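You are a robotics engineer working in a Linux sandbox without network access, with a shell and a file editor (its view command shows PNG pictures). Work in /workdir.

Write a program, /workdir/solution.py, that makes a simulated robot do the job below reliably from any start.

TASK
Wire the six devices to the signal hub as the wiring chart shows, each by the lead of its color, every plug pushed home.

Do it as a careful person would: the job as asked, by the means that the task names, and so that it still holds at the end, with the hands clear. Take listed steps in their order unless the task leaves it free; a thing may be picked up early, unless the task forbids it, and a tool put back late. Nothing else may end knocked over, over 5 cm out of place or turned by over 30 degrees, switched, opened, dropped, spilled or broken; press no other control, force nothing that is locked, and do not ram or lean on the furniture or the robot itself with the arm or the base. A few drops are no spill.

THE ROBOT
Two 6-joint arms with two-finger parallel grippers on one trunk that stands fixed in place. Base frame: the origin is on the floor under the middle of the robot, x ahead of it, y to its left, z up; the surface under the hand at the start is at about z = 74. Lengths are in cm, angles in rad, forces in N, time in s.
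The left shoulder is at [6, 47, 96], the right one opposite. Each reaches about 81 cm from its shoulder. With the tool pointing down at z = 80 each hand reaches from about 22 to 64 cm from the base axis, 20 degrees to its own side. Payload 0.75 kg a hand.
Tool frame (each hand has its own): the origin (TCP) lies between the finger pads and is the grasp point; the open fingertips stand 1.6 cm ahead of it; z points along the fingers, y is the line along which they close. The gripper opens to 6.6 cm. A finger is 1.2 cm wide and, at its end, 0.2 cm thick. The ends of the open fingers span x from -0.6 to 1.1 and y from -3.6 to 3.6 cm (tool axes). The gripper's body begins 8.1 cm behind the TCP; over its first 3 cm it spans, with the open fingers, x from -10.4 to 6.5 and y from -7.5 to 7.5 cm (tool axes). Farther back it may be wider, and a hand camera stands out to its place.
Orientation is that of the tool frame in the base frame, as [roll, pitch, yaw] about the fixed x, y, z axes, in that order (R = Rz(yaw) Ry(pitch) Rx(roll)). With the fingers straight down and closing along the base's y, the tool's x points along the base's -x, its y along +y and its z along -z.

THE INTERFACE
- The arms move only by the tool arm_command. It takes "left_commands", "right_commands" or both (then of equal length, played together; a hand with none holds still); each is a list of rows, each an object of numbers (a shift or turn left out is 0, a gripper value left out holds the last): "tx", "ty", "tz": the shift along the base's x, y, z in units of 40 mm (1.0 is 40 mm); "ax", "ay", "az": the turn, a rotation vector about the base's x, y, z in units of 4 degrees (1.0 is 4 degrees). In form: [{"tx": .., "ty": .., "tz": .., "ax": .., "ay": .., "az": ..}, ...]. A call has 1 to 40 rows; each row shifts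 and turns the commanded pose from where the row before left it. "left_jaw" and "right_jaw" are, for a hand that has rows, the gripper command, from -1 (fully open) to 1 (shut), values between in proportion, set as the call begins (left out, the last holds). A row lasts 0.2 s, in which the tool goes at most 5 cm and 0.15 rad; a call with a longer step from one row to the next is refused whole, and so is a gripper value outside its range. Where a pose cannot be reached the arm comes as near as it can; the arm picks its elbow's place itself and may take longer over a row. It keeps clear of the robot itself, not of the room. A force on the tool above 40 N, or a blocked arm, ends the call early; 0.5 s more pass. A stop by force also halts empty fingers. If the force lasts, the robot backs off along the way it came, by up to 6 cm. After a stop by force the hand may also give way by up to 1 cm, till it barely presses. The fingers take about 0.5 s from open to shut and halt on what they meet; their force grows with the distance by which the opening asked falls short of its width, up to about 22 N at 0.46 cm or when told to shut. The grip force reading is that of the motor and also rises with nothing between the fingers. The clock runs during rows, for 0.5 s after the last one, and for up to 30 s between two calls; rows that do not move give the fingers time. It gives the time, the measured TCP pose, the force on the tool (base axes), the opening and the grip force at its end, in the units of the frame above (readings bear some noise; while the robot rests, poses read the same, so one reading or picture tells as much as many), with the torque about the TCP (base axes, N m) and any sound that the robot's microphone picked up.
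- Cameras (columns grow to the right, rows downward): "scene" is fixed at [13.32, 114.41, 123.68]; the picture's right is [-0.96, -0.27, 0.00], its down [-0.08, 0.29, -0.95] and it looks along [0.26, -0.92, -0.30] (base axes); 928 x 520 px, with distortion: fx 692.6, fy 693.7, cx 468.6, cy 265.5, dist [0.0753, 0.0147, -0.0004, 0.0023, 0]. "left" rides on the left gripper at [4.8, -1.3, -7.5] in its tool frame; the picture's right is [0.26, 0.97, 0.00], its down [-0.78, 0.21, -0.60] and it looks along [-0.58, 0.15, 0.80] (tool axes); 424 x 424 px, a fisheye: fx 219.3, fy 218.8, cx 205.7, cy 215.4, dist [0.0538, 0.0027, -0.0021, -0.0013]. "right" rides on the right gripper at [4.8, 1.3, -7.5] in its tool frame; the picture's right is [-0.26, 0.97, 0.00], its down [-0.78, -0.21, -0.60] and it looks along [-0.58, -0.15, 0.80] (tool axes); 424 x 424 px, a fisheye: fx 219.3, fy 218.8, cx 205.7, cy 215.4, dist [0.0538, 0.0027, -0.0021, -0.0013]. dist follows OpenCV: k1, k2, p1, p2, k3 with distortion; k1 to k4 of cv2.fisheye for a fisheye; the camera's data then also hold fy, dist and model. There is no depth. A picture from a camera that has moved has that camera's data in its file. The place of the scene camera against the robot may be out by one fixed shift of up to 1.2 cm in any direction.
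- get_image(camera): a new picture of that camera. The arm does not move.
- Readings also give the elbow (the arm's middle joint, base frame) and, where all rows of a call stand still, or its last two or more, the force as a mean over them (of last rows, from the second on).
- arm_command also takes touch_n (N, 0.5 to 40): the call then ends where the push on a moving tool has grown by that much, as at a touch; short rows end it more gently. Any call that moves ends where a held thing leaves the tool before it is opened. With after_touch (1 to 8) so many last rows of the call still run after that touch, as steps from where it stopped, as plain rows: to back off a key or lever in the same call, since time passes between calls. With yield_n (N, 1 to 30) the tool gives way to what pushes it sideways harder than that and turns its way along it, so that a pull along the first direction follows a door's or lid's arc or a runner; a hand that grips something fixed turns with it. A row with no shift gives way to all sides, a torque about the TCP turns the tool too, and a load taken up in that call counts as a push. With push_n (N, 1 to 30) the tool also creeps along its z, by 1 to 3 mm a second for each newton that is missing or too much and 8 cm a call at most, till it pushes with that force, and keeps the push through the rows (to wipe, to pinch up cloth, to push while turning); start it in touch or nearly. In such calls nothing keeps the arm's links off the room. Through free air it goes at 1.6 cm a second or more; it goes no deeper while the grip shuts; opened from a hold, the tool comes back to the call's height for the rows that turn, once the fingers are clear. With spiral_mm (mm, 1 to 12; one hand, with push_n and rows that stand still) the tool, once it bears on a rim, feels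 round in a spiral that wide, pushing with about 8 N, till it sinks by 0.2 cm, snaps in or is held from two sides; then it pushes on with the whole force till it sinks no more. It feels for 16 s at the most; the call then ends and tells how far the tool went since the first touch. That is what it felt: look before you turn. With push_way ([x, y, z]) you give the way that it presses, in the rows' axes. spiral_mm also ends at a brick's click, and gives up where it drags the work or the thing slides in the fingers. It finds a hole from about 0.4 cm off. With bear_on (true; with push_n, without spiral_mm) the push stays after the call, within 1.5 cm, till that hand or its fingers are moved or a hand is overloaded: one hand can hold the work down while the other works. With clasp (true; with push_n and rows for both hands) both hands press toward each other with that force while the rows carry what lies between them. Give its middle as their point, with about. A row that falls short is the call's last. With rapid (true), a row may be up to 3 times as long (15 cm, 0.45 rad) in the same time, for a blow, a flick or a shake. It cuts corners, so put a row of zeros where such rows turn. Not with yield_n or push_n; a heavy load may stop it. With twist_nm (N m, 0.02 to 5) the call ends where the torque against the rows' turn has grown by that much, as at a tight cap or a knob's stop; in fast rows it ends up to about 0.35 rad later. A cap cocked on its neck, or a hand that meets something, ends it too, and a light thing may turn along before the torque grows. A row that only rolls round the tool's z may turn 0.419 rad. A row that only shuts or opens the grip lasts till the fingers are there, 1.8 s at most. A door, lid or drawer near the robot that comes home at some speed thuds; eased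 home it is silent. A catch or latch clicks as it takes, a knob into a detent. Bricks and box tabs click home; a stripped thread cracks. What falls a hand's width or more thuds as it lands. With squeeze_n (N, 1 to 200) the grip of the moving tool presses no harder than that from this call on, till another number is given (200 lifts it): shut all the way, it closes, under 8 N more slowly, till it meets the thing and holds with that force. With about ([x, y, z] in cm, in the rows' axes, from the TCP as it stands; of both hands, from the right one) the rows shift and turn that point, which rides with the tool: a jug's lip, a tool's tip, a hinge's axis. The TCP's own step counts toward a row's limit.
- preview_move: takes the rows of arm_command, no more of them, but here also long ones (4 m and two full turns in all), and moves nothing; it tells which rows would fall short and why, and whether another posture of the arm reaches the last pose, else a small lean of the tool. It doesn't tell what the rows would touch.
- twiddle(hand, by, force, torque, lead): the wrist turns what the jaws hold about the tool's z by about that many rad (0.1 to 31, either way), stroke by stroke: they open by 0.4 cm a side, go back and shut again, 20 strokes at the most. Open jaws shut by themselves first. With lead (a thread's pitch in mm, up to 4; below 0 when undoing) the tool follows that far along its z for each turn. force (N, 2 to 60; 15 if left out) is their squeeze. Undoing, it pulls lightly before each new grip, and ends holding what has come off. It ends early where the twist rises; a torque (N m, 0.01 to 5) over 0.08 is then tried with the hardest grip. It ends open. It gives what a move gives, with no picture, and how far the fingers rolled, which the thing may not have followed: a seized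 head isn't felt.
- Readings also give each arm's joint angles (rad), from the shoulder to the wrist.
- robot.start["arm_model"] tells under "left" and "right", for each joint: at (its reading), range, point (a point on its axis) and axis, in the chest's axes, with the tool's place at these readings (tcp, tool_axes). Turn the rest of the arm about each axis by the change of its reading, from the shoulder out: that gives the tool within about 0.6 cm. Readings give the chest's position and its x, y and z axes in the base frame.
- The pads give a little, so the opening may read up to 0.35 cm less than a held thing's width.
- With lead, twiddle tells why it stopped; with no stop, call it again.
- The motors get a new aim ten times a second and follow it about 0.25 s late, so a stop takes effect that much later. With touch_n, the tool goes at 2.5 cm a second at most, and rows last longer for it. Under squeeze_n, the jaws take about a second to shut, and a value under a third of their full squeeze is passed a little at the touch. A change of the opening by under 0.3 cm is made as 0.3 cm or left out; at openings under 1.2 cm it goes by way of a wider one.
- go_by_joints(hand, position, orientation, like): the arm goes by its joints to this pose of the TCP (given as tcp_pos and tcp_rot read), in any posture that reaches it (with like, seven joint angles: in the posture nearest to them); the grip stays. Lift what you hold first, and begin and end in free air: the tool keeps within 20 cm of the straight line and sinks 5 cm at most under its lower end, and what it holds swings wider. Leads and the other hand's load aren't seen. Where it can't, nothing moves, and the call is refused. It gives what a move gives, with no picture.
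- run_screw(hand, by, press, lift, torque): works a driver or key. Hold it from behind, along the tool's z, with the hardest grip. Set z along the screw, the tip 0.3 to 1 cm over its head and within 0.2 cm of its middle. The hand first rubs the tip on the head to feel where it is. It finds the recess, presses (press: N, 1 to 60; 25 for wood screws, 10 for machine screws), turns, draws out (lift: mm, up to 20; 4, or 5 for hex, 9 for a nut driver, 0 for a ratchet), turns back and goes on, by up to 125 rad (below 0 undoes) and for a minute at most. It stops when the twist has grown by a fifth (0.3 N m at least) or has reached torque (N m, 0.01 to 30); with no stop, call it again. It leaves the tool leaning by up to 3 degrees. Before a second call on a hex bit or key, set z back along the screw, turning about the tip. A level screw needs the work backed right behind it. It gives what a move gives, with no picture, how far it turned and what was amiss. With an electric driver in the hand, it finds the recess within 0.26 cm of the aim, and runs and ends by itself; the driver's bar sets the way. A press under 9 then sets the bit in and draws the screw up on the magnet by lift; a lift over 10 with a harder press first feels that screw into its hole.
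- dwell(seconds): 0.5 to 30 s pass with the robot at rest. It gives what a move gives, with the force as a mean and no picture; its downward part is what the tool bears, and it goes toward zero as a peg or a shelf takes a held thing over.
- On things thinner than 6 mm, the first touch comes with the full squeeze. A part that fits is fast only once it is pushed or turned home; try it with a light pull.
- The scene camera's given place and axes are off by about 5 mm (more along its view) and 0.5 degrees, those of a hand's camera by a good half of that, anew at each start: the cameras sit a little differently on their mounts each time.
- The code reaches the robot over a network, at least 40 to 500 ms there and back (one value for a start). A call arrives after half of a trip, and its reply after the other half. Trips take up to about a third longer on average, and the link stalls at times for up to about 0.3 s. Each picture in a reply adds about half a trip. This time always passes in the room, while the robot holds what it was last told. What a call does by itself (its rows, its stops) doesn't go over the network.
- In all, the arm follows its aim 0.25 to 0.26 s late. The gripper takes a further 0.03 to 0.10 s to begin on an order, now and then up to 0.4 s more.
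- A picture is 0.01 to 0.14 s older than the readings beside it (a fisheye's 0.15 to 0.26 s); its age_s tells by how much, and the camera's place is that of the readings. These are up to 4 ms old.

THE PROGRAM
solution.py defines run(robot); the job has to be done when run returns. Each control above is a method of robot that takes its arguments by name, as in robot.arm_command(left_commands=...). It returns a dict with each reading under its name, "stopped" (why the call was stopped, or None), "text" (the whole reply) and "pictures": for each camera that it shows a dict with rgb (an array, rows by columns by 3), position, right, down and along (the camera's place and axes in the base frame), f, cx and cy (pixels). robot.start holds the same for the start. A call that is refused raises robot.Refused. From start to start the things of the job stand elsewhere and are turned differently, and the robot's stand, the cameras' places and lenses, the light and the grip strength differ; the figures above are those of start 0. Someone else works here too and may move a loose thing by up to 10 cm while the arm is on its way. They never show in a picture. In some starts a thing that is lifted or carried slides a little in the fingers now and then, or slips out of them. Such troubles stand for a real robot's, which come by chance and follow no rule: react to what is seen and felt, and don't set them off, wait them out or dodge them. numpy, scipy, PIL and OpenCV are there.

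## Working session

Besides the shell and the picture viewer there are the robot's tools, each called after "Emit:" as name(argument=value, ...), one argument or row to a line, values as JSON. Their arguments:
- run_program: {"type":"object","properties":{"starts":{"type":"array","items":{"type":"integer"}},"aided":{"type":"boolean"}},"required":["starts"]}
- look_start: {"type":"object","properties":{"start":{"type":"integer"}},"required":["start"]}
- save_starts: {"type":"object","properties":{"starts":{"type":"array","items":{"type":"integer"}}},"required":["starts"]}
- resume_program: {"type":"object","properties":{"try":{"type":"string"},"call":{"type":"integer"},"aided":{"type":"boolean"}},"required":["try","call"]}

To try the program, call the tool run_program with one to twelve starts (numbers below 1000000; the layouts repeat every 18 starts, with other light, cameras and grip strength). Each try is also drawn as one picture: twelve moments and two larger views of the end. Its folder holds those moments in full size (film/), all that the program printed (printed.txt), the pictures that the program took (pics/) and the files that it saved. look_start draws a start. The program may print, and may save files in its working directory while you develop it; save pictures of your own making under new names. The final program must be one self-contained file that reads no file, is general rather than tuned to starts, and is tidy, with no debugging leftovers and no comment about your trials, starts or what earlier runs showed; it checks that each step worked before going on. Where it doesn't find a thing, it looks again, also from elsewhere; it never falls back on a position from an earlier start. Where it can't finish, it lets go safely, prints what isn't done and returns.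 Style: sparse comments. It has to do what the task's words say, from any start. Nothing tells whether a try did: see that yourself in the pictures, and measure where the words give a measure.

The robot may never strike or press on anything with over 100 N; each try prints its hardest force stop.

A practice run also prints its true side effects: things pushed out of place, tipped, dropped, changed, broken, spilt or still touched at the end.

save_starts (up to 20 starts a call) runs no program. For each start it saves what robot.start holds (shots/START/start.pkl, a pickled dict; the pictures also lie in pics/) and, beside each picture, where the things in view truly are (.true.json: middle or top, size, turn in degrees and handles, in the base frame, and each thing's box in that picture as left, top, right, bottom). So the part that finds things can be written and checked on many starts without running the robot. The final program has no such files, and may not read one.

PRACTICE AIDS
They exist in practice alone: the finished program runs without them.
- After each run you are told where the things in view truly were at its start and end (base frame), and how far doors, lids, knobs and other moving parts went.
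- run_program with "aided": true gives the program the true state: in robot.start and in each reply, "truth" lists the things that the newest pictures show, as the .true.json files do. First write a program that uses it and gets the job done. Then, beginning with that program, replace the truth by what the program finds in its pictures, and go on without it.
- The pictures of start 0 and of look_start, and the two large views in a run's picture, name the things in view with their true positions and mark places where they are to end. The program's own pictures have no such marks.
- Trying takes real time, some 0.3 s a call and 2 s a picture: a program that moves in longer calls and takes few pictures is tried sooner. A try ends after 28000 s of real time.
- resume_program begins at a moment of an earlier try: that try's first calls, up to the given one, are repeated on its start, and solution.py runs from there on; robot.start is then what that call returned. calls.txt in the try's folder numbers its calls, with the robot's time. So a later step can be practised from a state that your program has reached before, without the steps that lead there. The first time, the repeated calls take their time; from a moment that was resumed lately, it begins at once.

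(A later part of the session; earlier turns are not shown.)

```bash
cd /workdir && cat job.py
```

```text
from skills import *

SLACK_SPAN = 26.0
MOST_STEPS = 45
OUTLOOKS = [((23, 23), 17), ((40, 40), 17), ((4, 36), 17), ((36, 4), 17), ((22, 22), 24)]
CHART_LOOKS = [(20, 13, 6), (25, 17, 9, 2), (29, 22, 11, 4)]
LABEL_LOOKS = [(-10, 4, 25), (-9, 3, 28), (-8, 3, 22)]
MIDDLE = np.array([-6.0, 6.0])
DIRECT_GRIPS = [(44, 0), (47, 0), (41, 0), (44, 9), (44, -9), (34, 0), (44, 18), (44, -18), (28, 0)]
OTHER_GRIPS = [(44, 0), (44, 9), (44, -9), (34, 0), (44, 18), (44, -18), (34, 18), (34, -18), (22, 0), (10, 0), (0, 0),
               (10, 18), (10, -18), (-12, 0), (-25, 0)]


def overlap(a, b):
    return max(min(a[1], b[1]) - max(a[0], b[0]), 0)


def spread_heading(apart):
    """The heading that a plug springs to when it lies so far to the left of its twin."""
    return np.sign(apart) * np.clip((np.abs(apart) - 8) * 2, -10, 40) * DEG


class Lead:
    def __init__(self, colour, sockets, empty):
        self.colour, self.sockets, self.empty = colour, sorted(sockets), empty
        self.span = np.sort(SOCKET_Y[self.sockets]) + [-1, 1]
        self.plugs, self.covers, self.setbacks, self.parked, self.laid = [], None, 0, 0, 0

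    def open_sockets(self):
        return [s for s in self.sockets if s in self.empty]

    def extent(self):
        """The stretch of the table over which the loose plugs and the cord right behind them lie."""
        ys = [p['centre'][1] - back * p['axes'][1, 0] for p in self.plugs for back in (0, 7)]
        return np.array([min(ys) - 0.5, max(ys) + 0.5])

    def twin(self, plug):
        return next((p for p in self.plugs if p is not plug), None)

    def side(self, plug):
        """+1 for the lead's left end, -1 for its right end."""
        twin, sockets = self.twin(plug), self.open_sockets()
        if twin is None:
            return 1 if min(sockets, key=lambda s: abs(SOCKET_Y[s] - plug['centre'][1])) == self.sockets[0] else -1
        across = plug['axes'][:, 1] + twin['axes'][:, 1]
        return 1 if (plug['centre'] - twin['centre']) @ across > 0 else -1

    def socket(self, side):
        return self.sockets[0 if side > 0 else 1]


class Job:
    def __init__(self, robot):
        self.empty = set(range(12))
        self.hands = [Hand(robot, side, self.empty) for side in ('left', 'right')]
        self.leads, self.plugs, self.unseen, self.steps = [], [], None, 0

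    def begin(self):
        left, right = self.hands
        left.find_panel()
        left.rest()
        right.state[6:12] = left.state[6:12]
        right.find_panel()

    def read_wiring(self):
        """Looks at the chart and at the sockets' labels; where the reading is not clear, again from elsewhere."""
        charts, labels = [], []
        for asides, (back, up, tilt) in zip(CHART_LOOKS, LABEL_LOOKS):
            for hand in self.hands[::-1]:
                self.make_room(hand, 4 * hand.sign)
                charts += hand.sweep(-5, asides, 22, 32 * DEG)
                labels += hand.sweep(back, (4, *SOCKET_Y[2::-1]), up, tilt * DEG)
            wiring, margin = read_chart(charts[-12:], labels)
            log('CHART', wiring, read_chart.debug[0], np.array(read_chart.debug[2]))
            if margin > 0.1:
                self.leads = [Lead(colour, sockets, self.empty) for colour, sockets in wiring.items()]
                return
        raise Failed('the wiring chart could not be read')

    def survey(self):
        """Looks over the table; where plugs are missing or unclear, from more places and for more ways of lying."""
        views, found = [], []

        def unclear():
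            clear = [p['colour'] for p in distinct(found) if p['worth'] > CLEAR]
            return [lead.colour for lead in self.leads if clear.count(lead.colour) < len(lead.open_sockets())]

        for asides, back in OUTLOOKS:
            for hand, aside in sorted(zip(self.hands, asides), key=lambda pair: -pair[1]):
                hand.rest(aside, back)
            fresh = [hand.view() for hand in self.hands]
            for view in fresh:
                view.maps, view.seen = colour_maps(view)
                views.append(view)
                view.survey, view.plugs = len(views), []  # debug
            for lies in (LEVEL, PROPPED):
                for view, colour in itertools.product(fresh, unclear()):
                    known = ([(p['centre'], p['axes']) for p in found if p['worth'] > 0.85]
                             + [(HOMES[s], np.eye(3)) for s in range(12) if s not in self.empty])
                    plugs = find_plugs(view, colour, lies, ~np.any([~BARE] + [covered(view, *k) for k in known], 0))
                    found += [p for p in plugs if p['worth'] > 0.4]
                    view.plugs += [p for p in plugs if p['worth'] > 0.4]  # debug
            if not unclear():
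                break
        for lead in self.leads:
            lead.plugs = [p for p in distinct(found) if p['colour'] == lead.colour][:len(lead.open_sockets())]
        self.plugs = [p for lead in self.leads for p in lead.plugs]
        nearest = np.argmin([np.linalg.norm(MAP - v.eye, axis=-1) + 999 * ~v.seen for v in views], 0)
        for lead in self.leads:
            maps = [on_map(v.maps[lead.colour], along_sight(v, MAP if lead.open_sockets() else SAG)) for v in views]
            lead.covers = long_parts(np.choose(nearest, maps))
            if not lead.open_sockets():
                lead.covers &= np.abs(MAP[..., 1] - lead.span.mean()) < np.ptp(lead.span) / 2 + 3
        self.unseen = ~np.any([v.seen for v in views], 0)
        log('SURVEY', len(views), ' '.join('%s(%.0f,%.0f,%d%s|%.1f)' % (p['colour'][:3], *p['centre'][:2], heading(p['axes']) / DEG, ' d%d' % (dip(p['axes']) / DEG) if dip(p['axes']) else '', p['worth']) for p in sorted(self.plugs, key=lambda p: -p['centre'][1])))

    def free_room(self, lead):
        """For each spot of the table, how far it is from everything but this lead."""
        taken = np.any([other.covers for other in self.leads if other is not lead], 0)
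        for other in self.plugs:
            if other['colour'] != lead.colour:
                taken |= (np.abs((MAP - other['centre']) @ other['axes'])[..., :2] < [TIP + 0.5, BODY[1] + 0.6]).all(-1)
        return ndimage.distance_transform_edt(~taken) / MAP_PER_CM

    def loose(self, but):
        return [lead for lead in self.leads if lead is not but and len(lead.open_sockets()) == 2 and lead.plugs]

    def blockers(self, lead):
        """The loose leads that this one would come to lie over."""
        return [other for other in self.loose(lead) if overlap(other.extent(), lead.span) > 0]

    def takers(self, socket, tilt=TILT):
        return [h for h in self.hands if h.can_reach([grasp_pose(HOMES[socket], 0, tilt)], 0.5)]

    def grip_for(self, plug, hands, grips):
        """The first hand, tilt and skew with which a plug can be taken, or None."""
        for tilt, skew in np.array(grips) * DEG:
            poses = [grasp_pose(plug['centre'], heading(plug['axes']) + skew, tilt, dip(plug['axes']), above) for above in (0, 7)]
            for hand in sorted(hands(tilt), key=lambda h: -h.wrist_room(*poses[0])):
                if hand.can_reach(poses):
                    return hand, tilt, skew

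    def direct_grip(self, plug, socket):
        return self.grip_for(plug, lambda tilt: self.takers(socket, tilt), DIRECT_GRIPS)

    def pick_cost(self, plug, room, grip):
        body = plug['centre'] + np.outer([-1, 0, 1], plug['axes'][:, 0])
        return (np.clip(2 - on_map(room, body).min(), 0, 2) + 3 * (1 - plug['worth']) + 2 * abs(grip[2])
                + 0.5 * (TILT - grip[1]) + np.random.uniform(0, 0.1))

    def stays_put(self, lead, plug, goal):
        """Whether the other plug can be left lying while this one goes to y = goal."""
        twin = lead.twin(plug)
        if twin is None:
            return len(lead.open_sockets()) == 1
        return 3 < (goal - twin['centre'][1]) * lead.side(plug) < SLACK_SPAN

    def best_start(self, lead):
        """The cheapest plug to go on with: cost, plug, grip, and whether it can go straight to its socket."""
        room, options = self.free_room(lead), []
        for plug in lead.plugs:
            side, twin = lead.side(plug), lead.twin(plug)
            socket = lead.socket(side)
            direct = self.direct_grip(plug, socket)
            grip = direct or self.grip_for(plug, lambda tilt: self.hands, OTHER_GRIPS)
            if grip:
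                cost = self.pick_cost(plug, room, grip) + np.random.uniform(0, 1.5 * lead.setbacks)
                if direct:
                    cost += 0.8 * (not self.stays_put(lead, plug, SOCKET_Y[socket]))
                else:
                    cost += 2.5 + 2 * (side * (SOCKET_Y[socket] - plug['centre'][1]) < 0)
                options.append((cost, plug, grip, bool(direct)))
        return min(options, key=lambda o: o[0]) if options else None

    def next_lead(self):
        """A half-plugged lead first; else the one with the fewest others in its way."""
        options = []
        for lead in self.leads:
            start = self.best_start(lead)
            if start:
                others = self.loose(lead)
                cost = 0.2 * start[0] + 2 * lead.setbacks + 3 * (len(lead.open_sockets()) - len(lead.plugs))
                if len(lead.open_sockets()) == 1:
                    cost -= 4
                else:
                    cost += 2 * len(self.blockers(lead)) + 0.3 * np.abs(lead.span).max()
                    cost += 3 * any(o.laid > lead.laid and overlap(o.extent(), lead.extent()) for o in others)
                    if not overlap(lead.extent(), MIDDLE) and lead.extent()[0] * lead.span.mean() < 0:
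                        cost += 2.5 if any(overlap(o.extent(), MIDDLE) for o in others) else -1
                options.append((cost, lead, start))
        log('   options', ' '.join('%s:%.1f' % (o[1].colour, o[0]) for o in options))
        return min(options, key=lambda o: o[0])[1:] if options else None

    def landing(self, hand, lead, side, goal):
        """Where to set down the far plug of a hoisted lead whose held plug goes to y = goal."""
        room, takers, options = self.free_room(lead), self.takers(lead.socket(-side)) or self.hands, []
        patch = np.array([[x, y] for x in np.arange(-3, 3.5) for y in (-1, 0, 1)])
        for x, gap in itertools.product((-10, -12, -14, -16), np.arange(7, SLACK_SPAN - 2)):
            y = goal - side * gap
            pose = grasp_pose(np.array([x, y, LYING]), -side * spread_heading(gap), TILT)
            clear = np.minimum(on_map(room, patch + [x, y]), 3)
            hanging = [s for s in range(12) if s not in self.empty and abs(SOCKET_Y[s] - y) < 3.5]
            cost = (-0.7 * clear.mean() - 0.3 * clear.min() + 0.05 * abs(gap - 14) + 0.05 * abs(x + 11)
                    + 0.3 * max(x + 13, 0) * bool(hanging) + 0.3 * max(abs(y) - 29, 0)
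                    + 0.3 * max(3 - max(h.wrist_room(*pose) for h in takers), 0)
                    + 1.5 * sum(overlap(o.extent(), [y - 3, y + 3]) > 0 for o in self.loose(lead)))
            options.append((cost, (x, y)))
        options.sort()
        return next((spot for _, spot in options if hand.aloft(spot[0] + 1.5, spot[1])), options[0][1])

    def lay_spot(self, hand, lead, plug, side, hoisted):
        """A bare spot within this hand's reach, from which the plug can go on to its socket."""
        room, options = self.free_room(lead) * ~self.unseen, []
        takers = self.takers(lead.socket(side)) or self.hands
        footprint = np.array([[a, 0, 0] for a in (-2.5, -1, 0, 1, 2.2)])
        anchor = SOCKETS[lead.socket(-side), :2] - [4, 0]
        for y in np.arange(-28, 29, 1.0):
            yaw = 0 if hoisted else spread_heading(y - anchor[1])
            spots = np.array([[x, y, LYING] for x in np.arange(-18, -7, 1.0)])
            giver = hand.wrist_room(*hand.hold.tool_pose(spots, level_frame(yaw)))
            taker = np.max([h.wrist_room(*grasp_pose(spots, yaw, TILT)) for h in takers], 0)
            clear = on_map(room, spots[:, None] + footprint @ level_frame(yaw).T).min(1)
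            cost = (-1.5 * np.minimum(clear, 2.6) + 1.2 * np.maximum(3 - taker, 0) + 20 * np.maximum(0.5 - giver, 0)
                    + 0.04 * abs(y - SOCKET_Y[lead.socket(side)]) + 0.1 * np.abs(spots[:, 0] + 11)
                    + 1.5 * sum(overlap(o.extent(), [y - 2, y + 2]) > 0 for o in self.loose(lead)))
            if len(lead.open_sockets()) == 1:
                cost += np.maximum(np.linalg.norm(spots[:, :2] - anchor, axis=1) - SLACK_SPAN, 0) + 2 * ((y - anchor[1]) * side < 3)
            options.append((cost.min(), spots[cost.argmin(), :2], yaw))
        options.sort(key=lambda o: o[0])
        best = next((o for o in options if hand.can_lay(*o[1:])), options[0])
        log('   lay spot', best)
        return best[1:]

    def make_room(self, hand, *ys):
        for other in self.hands:
            need = max(y * other.sign for y in ys) + 26
            if other is not hand and other.pose()[0][1] * other.sign < need:
                other.rest(np.clip(need, 36, 48))

    def way_out(self, lead, plug, grip):
        """A shift that takes a plug from under a plugged cord, which the fingers would catch; None where none is needed."""
        cords = np.any([other.covers & (not other.open_sockets()) for other in self.leads], 0)
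        clear, room = ndimage.distance_transform_edt(~cords) / MAP_PER_CM, self.free_room(lead)
        front = plug['centre'] + np.outer([-0.5, 0.5, 1.5, 2.2], plug['axes'][:, 0])
        shifts = np.array([[x, y, 0] for x in np.arange(-4, 2.1, 0.5) for y in np.arange(-4, 4.1, 0.5)])
        gain = (np.minimum(on_map(room, front + shifts[:, None]).min(1), 2.6) - 0.12 * np.linalg.norm(shifts, axis=1)
                - 9 * (plug['centre'][0] + shifts[:, 0] > -5))
        log('   cord at %.1f' % on_map(clear, front).min())
        if cords.any() and on_map(clear, front).min() < 1.4:
            hand, tilt, skew = grip
            for shift in shifts[np.argsort(-gain)[:40]]:
                if hand.can_reach([grasp_pose(plug['centre'] + shift, heading(plug['axes']) + skew, tilt)], 0, 0.15):
                    return shift

    def take(self, lead, plug, grip):
        hand, others, least = grip[0], [p for p in self.plugs if p is not plug], 0.55 - 0.1 * min(lead.setbacks, 2)
        self.make_room(hand, plug['centre'][1])
        hand.grip(plug, *grip[1:], others, least)
        shift = self.way_out(lead, plug, grip)
        if shift is not None:
            log('   slide', shift)
            hand.slide(shift)
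            hand.grip(dict(plug, centre=plug['centre'] + shift), *grip[1:], others, least)
        return hand.lift()

    def swing(self, hand, lead, plug, landing):
        start = (lead.twin(plug) or plug)['centre'][1]
        log('   hoist', round(start), '>', '%.0f,%.0f' % tuple(landing))
        self.make_room(hand, start, landing[1])
        hand.hoist(start, landing, lead.side(plug))

    def put_down(self, hand, lead, plug, side, anchored):
        hoisted = not anchored and len(lead.open_sockets()) == 2
        spot, yaw = self.lay_spot(hand, lead, plug, side, hoisted)
        if hoisted and not self.stays_put(lead, plug, spot[1]):
            self.swing(hand, lead, plug, self.landing(hand, lead, side, spot[1]))
        self.make_room(hand, spot[1])
        hand.lay(spot, yaw)

    def bring(self, lead, plug, grip):
        """Takes a plug to its socket; where that cannot be done in one go, lays it down in a better place."""
        hand, side, landed = grip[0], lead.side(plug), False
        socket = lead.socket(side)
        log('====', hand.side, plug['colour'], plug['centre'], socket, round(grip[1] / DEG), round(grip[2] / DEG))
        try:
            if self.take(lead, plug, grip) and hand.can_reach([hand.hold.seating_pose(socket, 1.0)], -0.3, 0.1):
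                if not self.stays_put(lead, plug, SOCKET_Y[socket]):
                    self.swing(hand, lead, plug, self.landing(hand, lead, side, SOCKET_Y[socket]))
                landed = True
                self.make_room(hand, SOCKET_Y[socket])
                hand.insert(socket)
                return
        except Failed as reason:
            log('FAILED', reason)
            lead.setbacks += 1
        if hand.holding():
            self.put_down(hand, lead, plug, side, landed)
        else:
            hand.let_go()

    def park(self, lead, waiting):
        """Moves a lead out of the way of those that have to be plugged before it; False where it cannot."""
        room, first, options = self.free_room(lead), [waiting] + self.blockers(lead), []
        for plug, hand in itertools.product(lead.plugs, self.hands):
            grip = self.grip_for(plug, lambda tilt: [hand], OTHER_GRIPS)
            relay = 2 * sum(hand not in self.takers(socket) for socket in lead.sockets)
            for middle in np.arange(0, 45, 1.0) * hand.sign if grip else ():
                place, cost = middle + np.array([-6, 6]), self.pick_cost(plug, room, grip) + 0.06 * abs(middle - lead.span.mean())
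                for other in self.loose(lead):
                    cost += (overlap(place, other.span) + overlap(place, other.extent())) * (3 if other in first else 0.2)
                ends = np.array([[-11, middle + s * 4.5 * lead.side(plug)] for s in (1, -1)])
                cost -= np.minimum(on_map(room, ends[:, None] + [[-2, 0], [0, 0], [2, 0]]).min(1), 2.5).sum()
                options.append((cost + relay, plug, grip, *ends))
        if not options:
            return False
        _, plug, grip, spot, landing = min(options, key=lambda o: o[0])
        log('====', grip[0].side, plug['colour'], plug['centre'], 'park', round(grip[1] / DEG), round(grip[2] / DEG))
        lead.parked += 1
        self.take(lead, plug, grip)
        self.swing(grip[0], lead, plug, landing)
        log('   lay spot', spot)
        grip[0].lay(spot, next((yaw for yaw in np.array([10, 20, 0, 30, -10]) * DEG * grip[0].sign if grip[0].can_lay(spot, yaw)), 0))
        return True

    def step(self):
        """Moves one plug on; False where none is left that can be taken."""
        self.survey()
        choice = self.next_lead()
        if choice is None:
            return False
        lead, (_, plug, grip, _) = choice
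        blockers = [b for b in self.blockers(lead) if b.parked < 2] if len(lead.open_sockets()) == 2 else []
        for blocker in sorted(blockers, key=lambda b: -b.laid):
            blocker.laid = self.steps
            if self.park(blocker, lead):
                return True
        lead.laid = self.steps
        self.bring(lead, plug, grip)
        return True

    def inspect(self):
        """Checks every plug that was put in, pushes the doubtful ones again, and notes the sockets found empty."""
        for hand, sockets in zip(self.hands, (range(6), range(11, 5, -1))):
            for socket in (s for s in sockets if s not in self.empty):
                colour = next(lead.colour for lead in self.leads if socket in lead.sockets)
                self.make_room(hand, SOCKET_Y[socket])
                if not (hand.sees_home(socket, colour) or hand.press_again(socket)):
                    self.empty.add(socket)

    def free_hands(self):
        for hand in self.hands:
            try:
                if hand.opening < 6:
                    hand.set_down()
            except Failed:
                hand.command([{}] * 3, opening=3.5)
                hand.hold = None

    def wire(self):
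        """Plugs and checks in turn till a check finds all in place."""
        idle = 0
        while self.steps < MOST_STEPS and idle < 3:
            self.steps += 1
            try:
                if self.empty and self.step():
                    continue
                self.inspect()
                if not self.empty:
                    return
                idle += 1
            except Failed as reason:
                log('FAILED2', reason)
                self.free_hands()
        raise Failed('the plugs could not all be put in and checked')

    def withdraw(self):
        self.free_hands()
        for hand in sorted(self.hands, key=lambda h: -h.pose()[0][1] * h.sign):
            try:
                hand.rest(30)
            except Failed as reason:
                print(f'The {hand.side} hand could not be drawn back: {reason}')


def run(robot):
    job = Job(robot)
    try:
        job.begin()
        job.read_wiring()
        job.wire()
    except Failed as reason:
        print('Not finished:', reason)
        for lead in job.leads:
            if lead.open_sockets():
                print(f'The {lead.colour} lead has {len(lead.open_sockets())} of its plugs not put in.')
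    finally:
        job.withdraw()
        log('END', job.empty)
```

```bash
cd /workdir && cat skills.py
```

```text
from chart import *

TILT = 44 * DEG
GRIP = np.array([0.55, 0.0, -1.3])
PICK_OPENING = 2.9
CARRY_Z = 5.0
HOIST_Z = 42.0
# Corners of the gripper in the tool frame: finger rail, motor, camera and wrist.
GRIPPER = np.array([[x, y, z] for xs, half, zs in (((-3, 3), 7.5, (-8.1, -11)), ((-10.4, 6.5), 2.8, (-8.1, -11)),
                                                   ((-4, 4), 4, (-16, -22)), ((-2, 1.5), 3, (-4,)))
                    for x in xs for y in (-half, 0, half) for z in zs])
BODY_POINTS = np.array([[a, b, 0] for a in np.linspace(-1, 1, 9) * BODY[0] for b in np.linspace(-1, 1, 5) * BODY[1]])


def log(*words):
    pass


def grasp_pose(centre, yaw, tilt, pitch=0.0, above=0.0):
    return centre - level_frame(yaw, pitch) @ (GRIP - [0, 0, above]), hand_frame(yaw, min(tilt - pitch, 48 * DEG))


def finger_room(plug, others):
    """How far to the left and to the right of a plug's middle the fingers may come down between the other plugs."""
    around = np.vstack([[[0, 9, 0], [0, -9, 0]]] + [(p['centre'] + BODY_POINTS @ p['axes'].T - plug['centre'])
                                                    @ level_frame(heading(plug['axes'])) for p in others])
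    around = around[np.abs(around[:, 0]) < 1.3, 1]
    half = BODY[1] + 0.25 * abs(np.sin(2 * plug['roll']))
    return [half + np.clip((np.abs(around[around * s > 0]).min() - half) / 2 - 0.15, 0.15, 0.7) for s in (1, -1)]


def hits_panel(tcp, axes):
    x, y, z = (tcp + GRIPPER @ axes.T).T
    face = np.select([z > 19, (z > 5.5) & (np.abs(y) < 12.5), z > 7, z > 1.5], [6, 6, 0.6, -0.6], -5)
    return (x > np.where(np.abs(y) < 38, face, 6)).any() or z.min() < TABLE + 1.6


class Hold:
    """A plug's pose in the tool frame."""

    def __init__(self, colour, centre, axes):
        self.colour, self.centre, self.axes = colour, centre, axes

    def tool_pose(self, centre, axes):
        tool = axes @ self.axes.T
        return centre - tool @ self.centre, tool

    def plug_pose(self, tcp, tool):
        return tcp + tool @ self.centre, tool @ self.axes

    def seating_pose(self, socket, depth, aside=(0, 0)):
        return self.tool_pose(SOCKETS[socket] + [depth - TIP, *aside], np.eye(3))

    def refit(self, view):
        """Looks how the plug sits between the fingers; False where it is not found there."""
        centre, axes = self.plug_pose(view.tcp, view.axes)

        def attempt(shift, pitch, roll, loose):
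            fit = fit_plug(view, self.colour, centre + axes @ shift, axes @ rotvec([0, pitch, 0]), roll,
                           [0.1 * loose, 0.04, 0.2, 0.1 if roll else 0.005, 0.05 * loose, 0.01], held=True)
            top_seen = (fit['axes'].T @ (view.eye - fit['centre']))[2] > BODY[2] + 0.9
            fit['worth'] = fit['share'] * top_seen - 0.2 * np.linalg.norm(fit['centre'] - centre) - 0.05 * (loose > 1)
            return fit

        edgeways = np.interp(view.opening, [1.45, 1.7, 1.88, 1.97], [0, 15, 30, 42]) * DEG
        rolls = {edgeways, -edgeways}
        fits = [attempt([0, 0, up], 0, roll, 1) for up in (0, 0.2, -0.2) for roll in rolls]
        if max(f['worth'] for f in fits) < 0.78:
            fits += [attempt([ahead, 0, up], pitch, roll, 2.5) for ahead, up, pitch, roll
                     in itertools.product((-0.6, 0.6), (-0.5, -0.2, 0.1, 0.4), (-0.3, -0.15, 0, 0.12), rolls)]
        fit = max(fits, key=lambda f: f['worth'])
        view.plugs = [fit]  # debug
        if fit['worth'] > 0.55:
            self.centre, self.axes = view.axes.T @ (fit['centre'] - view.tcp), view.axes.T @ fit['axes']
        log('   hold', '%.2f' % fit['share'], len(fits), hand_frame(0, TILT) @ self.centre, log_rot(hand_frame(0, TILT) @ self.axes) / DEG, round(fit['roll'] / DEG))
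        return fit['worth'] > 0.55


class Hand(Arm):
    """An arm's skills at the panel."""

    def __init__(self, robot, side, empty):
        super().__init__(robot, side)
        self.empty = empty
        self.hold = None

    def miss(self, tcp, axes):
        now = self.pose()
        return np.linalg.norm(now[0] - tcp) + 5 * np.linalg.norm(log_rot(now[1] @ axes.T))

    def wrist_room(self, tcp, axes):
        """How much farther the arm could stretch at a pose."""
        shoulder = rotvec(self.state[9:12]) @ (self.chain.points[1] - PANEL_GUESS + self.state[6:9])
        return 58.6 - np.linalg.norm(tcp - WRIST_TO_TCP * axes[:, 2] - shoulder, axis=-1)

    def can_reach(self, poses, room=0.0, ease=0.2):
        return all(self.wrist_room(*pose) > room and not hits_panel(*pose) for pose in poses) and self.ease(poses) > ease

    def go(self, tcp, axes, within=1.5, **options):
        tcp = np.asarray(tcp, float)
        for _ in range(2):
            reply = self.move(tcp, axes, **options)
            log('   go', self.side, tcp, 'miss %.2f' % self.miss(tcp, axes), self.q[3:], self.force.round(), reply['stopped'] or '', self.heard)
            if reply['stopped']:
                raise Failed(reply['stopped'])
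            if self.miss(tcp, axes) < within:
                break
        if self.miss(tcp, axes) > max(3, 2 * within):
            raise Failed('the hand did not arrive')

    def way_is_clear(self, poses):
        joints = [self.q] + [self.joints_for(*pose) for pose in poses]
        return all(q is not None for q in joints) and not any(
            hits_panel(*self.pose(q)) for q0, q1 in zip(joints, joints[1:]) for q in self.way(q0, q1, np.linspace(0.1, 0.9, 9)))

    def travel(self, tcp, axes, within=1.5, **options):
        """Goes up, across and down to a pose, as far back from the devices as the wrist's swing needs."""
        here, tool = self.pose()
        tcp, q = np.asarray(tcp, float), self.joints_for(tcp, axes)
        if q is not None and (np.linalg.norm((tcp - here)[:2]) > 4 or np.abs(q - self.q).max() > 0.6):
            for back, height in ((-6, CARRY_Z), (-11, CARRY_Z + 2), (-17, CARRY_Z + 5)):
                route = [(np.array([min(p[0], back), p[1], max(p[2], height)]), r) for p, r in ((here, tool), (tcp, axes))]
                if self.way_is_clear(route):
                    break
            if np.linalg.norm(route[0][0] - here) > 2:
                self.go(*route[0], 3)
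            if np.linalg.norm(route[1][0] - tcp) > 2.5:
                self.go(*route[1], 3, speed=4.5, **options)
        self.go(tcp, axes, within, speed=4, **options)

    def view(self):
        view = self.see(self.empty)
        log('   see', view.fix['sockets'], view.fix['holes'], view.fix['sound'], view.fix['nudge'] * [1, 1, 1, 57, 57, 57], '%.1f' % view.fix['surprise'], view)
        return view

    def find_panel(self):
        for place in ([-13, 10, 11], [-17, 6, 12], [-17, 16, 9], [-10, 4, 13], [-20, 10, 8]):
            self.go(np.multiply(place, [1, self.sign, 1]), hand_frame(0, 45 * DEG), speed=4.5)
            view = self.look()
            nudge = first_fix(view)
            if nudge is not None:
                self.learn(view, nudge, np.diag([0.2] * 3 + [0.01] * 3) ** 2)
                if self.see(self.empty, view).fix['sound']:
                    log('panel', self.state[:6] / DEG, self.state[6:12], view)
                    return
        raise Failed('the hub was not found')

    def sweep(self, x, asides, z, tilt):
        """Views from a row of places on this hand's side, each as far back as the arm's reach needs."""
        views = []
        for aside in asides:
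            poses = [(np.array([x - back, aside * self.sign, z]), hand_frame(0, tilt)) for back in range(10)]
            pose = next((pose for pose in poses if self.can_reach([pose], 0.3, 0.1)), None)
            if pose:
                self.travel(*pose)
                views.append(self.view())
        return views

    def rest(self, aside=23, back=17):
        pose = np.array([-back, aside * self.sign, 17]), hand_frame(0, (48 - 2 * back) * DEG)
        if self.miss(*pose) > 3:
            self.travel(*pose, opening=6.6)

    def spot(self, plug, least):
        """Finds a plug again from near by."""
        def merit(fit):
            return (fit['share'] + 0.3 * fit['worth'] - 0.08 * np.linalg.norm(fit['centre'] - plug['centre'])
                    + 0.05 * fit['axes'][:, 0] @ plug['axes'][:, 0] + 0.05 * (abs(fit['centre'][2] - LYING) < 0.15))

        view = self.view()
        view.maps, _ = colour_maps(view)
        near = np.linalg.norm(MAP - along_sight(view, plug['centre']), axis=-1) < 3.5
        fits = [rate_plug(view, plug, ANY_LIE)] + plug_fits(view, plug['colour'], plug['centre'], LEVEL)
        fits += find_plugs(view, plug['colour'], LEVEL, near)
        if max(f['share'] for f in fits) < 0.8:
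            fits += plug_fits(view, plug['colour'], plug['centre'], PROPPED) + find_plugs(view, plug['colour'], PROPPED, near)
        fit = max(fits, key=merit)
        view.plugs = [fit]  # debug
        log('   spot', fit['centre'], round(heading(fit['axes']) / DEG), round(dip(fit['axes']) / DEG), round(fit['roll'] / DEG), '%.2f %.2f' % (fit['share'], fit['worth']), len(fits))
        if fit['share'] < least:
            raise Failed('the plug is not where it was')
        return fit

    def grip(self, plug, tilt, skew, others, least):
        """Grips a plug from above, the fingers clear of the other plugs."""
        def grasp(above, aside=0.0):
            centre = np.r_[plug['centre'][:2], max(plug['centre'][2], LYING)] + aside * level_frame(heading(plug['axes']))[:, 1]
            for turn, upright in itertools.product((0, 5, -5, 10, -10, 20, -20), (0, 5, 15)):
                way = heading(plug['axes']) + skew + turn * DEG, tilt - upright * DEG, dip(plug['axes'])
                if abs(skew + turn * DEG) < 24 * DEG and self.can_reach([grasp_pose(centre, *way)], -0.8, 0.08):
                    return grasp_pose(centre, *way, above)
            raise Failed('the plug is out of reach')

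        self.travel(*grasp(6), opening=PICK_OPENING + 1.5 * abs(skew))
        plug = self.spot(plug, least)
        left, right = finger_room(plug, others)
        self.travel(*grasp(2.5, (left - right) / 2), opening=left + right + 1.5 * abs(skew))
        plug = self.spot(plug, least)
        pose = grasp(0, (left - right) / 2)
        if self.miss(*pose) > 6:
            raise Failed('the plug lies otherwise than it seemed')
        self.go(*pose, 0.3, speed=1)
        self.command([{}] * 3, opening=0)
        here, tool = self.pose()
        log('   shut', self.opening, here - pose[0], '%.1f %.1f' % (left, right))
        if not 1.1 < self.opening < 2.1:
            raise Failed('the grip missed')
        square = level_frame(heading(tool @ np.diag([-1, 1, -1])), dip(plug['axes']))
        pitch = log_rot(hand_frame(0, 0) @ tool.T @ square)[1]
        self.hold = Hold(plug['colour'], tool.T @ (plug['centre'] - here) * [1, 0, 1],
                         hand_frame(0, 0).T @ rotvec([0, pitch, 0]))

    def lift(self):
        """Lifts the gripped plug; tells whether it sits well."""
        here, tool = self.pose()
        self.go([min(here[0], -5), here[1], CARRY_Z], tool, 3)
        return self.hold.refit(self.view())

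    def slide(self, shift):
        """Moves the gripped plug along the table and leaves it there."""
        here, tool = self.pose()
        self.go(here + shift + [0, 0, 0.3], tool, 3, speed=1)
        self.let_go()

    def let_go(self, opening=2.6):
        self.command([{}] * 2, opening=max(opening, self.opening + 0.6))
        self.hold = None
        here, tool = self.pose()
        self.go(here + [0, 0, 4] - 1.0 * level_frame(heading(tool @ np.diag([-1, 1, -1])))[:, 0], tool, 3)

    def aloft(self, x, y, drop=0.0):
        """A pose from which a lead's far plug hangs just clear of the table at x, y; None where that is out of reach."""
        for lift, yaw in ((0, 0), (12, 0), (22, 20), (32, 35), (32, 45)):
            yaw *= -self.sign * DEG
            tcp = np.array([x, y, HOIST_Z + 0.07 * lift - drop]) + (6 - 0.06 * lift) * level_frame(yaw)[:, 0]
            pose = tcp, hand_frame(yaw, (48 + lift) * DEG)
            if self.can_reach([pose], 0.3, 0.3):
                return pose

    def hoist(self, start, landing, side):
        """Lifts the whole lead, so that it drags nothing along, stands its far plug on the table and tips it backward."""
        def nearest(x, y, drop=0.0):
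            if not self.holding():
                raise Failed('the plug has slipped out')
            return next(filter(None, (self.aloft(x, y + shift * self.sign, drop) for shift in range(90))))

        x, y = landing
        self.travel(*nearest(-15, start), 3)
        self.go(*nearest(-15, y), 3, speed=4)
        self.go(*nearest(x + 1.5, y), 3)
        self.robot.dwell(seconds=1.5)
        self.go(*nearest(x + 1.5, y, 6), 3, speed=2)
        self.go(*nearest(x - 9, y + 3 * side, 18), 3, speed=2)

    def lay_pose(self, spot, yaw):
        tcp, axes = self.hold.tool_pose(np.array([*spot, LYING + 0.1]), level_frame(yaw))
        return np.r_[tcp[:2], max(tcp[2], TABLE + 1.95)], axes

    def can_lay(self, spot, yaw):
        tcp, axes = self.lay_pose(spot, yaw)
        return self.can_reach([(tcp, axes), (tcp + [0, 0, 6], axes)], 0, 0.12)

    def lay(self, spot, yaw):
        tcp, axes = self.lay_pose(spot, yaw)
        self.travel(tcp + [0, 0, 2], axes)
        self.view()
        self.go(*self.lay_pose(spot, yaw), 2, speed=1)
        self.let_go()

    def set_down(self):
        """Lays what the hand holds on the table near by."""
        if self.holding():
            here = self.pose()[0]
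            for shift, yaw in itertools.product((0, 4, -4, 8, -8), np.array([0, 20, -20, 40, -40]) * DEG):
                if self.can_lay([-12, here[1] + shift], yaw):
                    return self.lay([-12, here[1] + shift], yaw)
        self.let_go()

    def tip(self, socket):
        centre, axes = self.hold.plug_pose(*self.pose())
        return centre + TIP * axes[:, 0] - SOCKETS[socket]

    def push(self, socket, depth, force, aside=(0, 0)):
        reply = self.move(*self.hold.seating_pose(socket, depth, aside), speed=0.4, force=np.array([force, 0, 0.0]))
        log('   push', force, self.tip(socket), self.force.round(), (reply['stopped'] or '')[:60], self.heard)
        return reply['stopped']

    def holding(self):
        return self.hold is not None and self.opening > 1.0

    def line_up(self, socket):
        """Brings the pin right before the hole."""
        for attempt in range(5):
            if attempt < 3 and not self.hold.refit(self.view()):
                raise Failed('the plug has slid in the fingers')
            if not self.can_reach([self.hold.seating_pose(socket, 1.0)], -0.5, 0.05):
                raise Failed('the socket is out of reach with this grip')
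            tip = self.tip(socket)
            log('   tip', tip)
            if abs(tip[0] + 0.5) < 0.25 and np.linalg.norm(tip[1:]) < 0.14:
                return
            near = tip[0] > -2 and np.linalg.norm(tip[1:]) < 0.6
            self.go(*self.hold.seating_pose(socket, -0.5 if near else -1.3), speed=1.5)
        if np.linalg.norm(self.tip(socket)[1:]) > 0.45:
            raise Failed('the plug could not be lined up')

    def press_home(self, socket):
        """Feels the pin into the hole and pushes ever harder till the plug snaps in."""
        self.heard = ''
        self.push(socket, 0.0, 0)
        self.push(socket, 0.4, 2)
        for feel, forces in ((self.tip(socket)[0] < 0.25, (8, 14)), (True, (8, 14, 20, 26))):
            if feel and 'snap' not in self.heard and self.holding():
                self.move(*self.pose(), force=np.zeros(3))
                reply = self.command([{}] * 3, push_n=8, spiral_mm=4, push_way=[1, 0, 0])
                self.lead = np.zeros(6)
                log('   spiral', self.tip(socket), self.force.round(), reply['time'], (reply['stopped'] or '')[30:70], self.heard)
            aside = self.tip(socket)[1:]
            for force in forces:
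                astray = np.linalg.norm(self.tip(socket)[1:]) > 0.55 or self.tip(socket)[0] > 1.45
                if 'snap' in self.heard or astray or not self.holding() or self.push(socket, 1.0, force, aside):
                    return 'snap' in self.heard
        return 'snap' in self.heard

    def bottom_out(self):
        """A plug snaps in a little short of home: pushes it the rest of the way; False where the hand backed off."""
        tcp, axes = self.pose()
        for force in (16, 21, 26):
            reply = self.move(tcp + [0.15, 0, 0], axes, speed=0.4, force=np.array([force, 0, 0.0]))
            log('   firm', force, self.pose()[0] - tcp, self.force.round(), (reply['stopped'] or '')[:60])
            if reply['stopped'] or np.linalg.norm(self.force) > 28:
                break
        return self.pose()[0][0] > tcp[0] - 0.4

    def relax(self):
        self.move(*self.pose(), force=np.zeros(3))

    def insert(self, socket):
        self.travel(*self.hold.seating_pose(socket, -3.5))
        for _ in range(3):
            self.line_up(socket)
            seated = self.press_home(socket) and self.bottom_out()
            self.relax()
            if seated:
                self.empty.discard(socket)
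                log('   seat')
                return self.let_go(2.4)
            self.go(self.pose()[0] - [3, 0, 0], self.pose()[1], 3, speed=1)
            if not self.holding():
                raise Failed('the plug has slipped out')
        raise Failed('the plug did not go in')

    def sees_home(self, socket, colour):
        """Whether a plug of this colour is plainly seen to sit fully in the socket."""
        self.travel([-9, max(SOCKET_Y[socket] * self.sign, 3) * self.sign, 6], hand_frame(0, 20 * DEG), opening=6.6)
        view, home = self.view(), HOMES[socket]
        fit = max((fit_plug(view, colour, home - [out, 0, 0], np.eye(3), roll * DEG, SEATED, (3, 2, 1.5, 1.5))
                   for roll in (-30, 0, 30) for out in (0, 0.4)), key=lambda f: f['share'])
        view.plugs = [fit]  # debug
        log('CHECK', socket, colour, '%.2f/%.2f' % (home[0] - fit['centre'][0], fit['share']), round(fit['roll'] / DEG))
        return view.fix['sound'] and fit['share'] > 0.7 and home[0] - fit['centre'][0] < 0.15

    def press_again(self, socket):
        """Grips the plug in a socket and pushes it home; False where there is none."""
        self.travel(*grasp_pose(HOMES[socket], 0, TILT, above=3), opening=2.5)
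        self.view()
        self.go(*grasp_pose(HOMES[socket], 0, TILT), 0.3, speed=1)
        self.command([{}] * 3, opening=0)
        seated = self.opening > 1.1 and self.bottom_out()
        log('AGAIN', socket, self.opening, seated)
        self.relax()
        self.let_go(2.4)
        return seated
```

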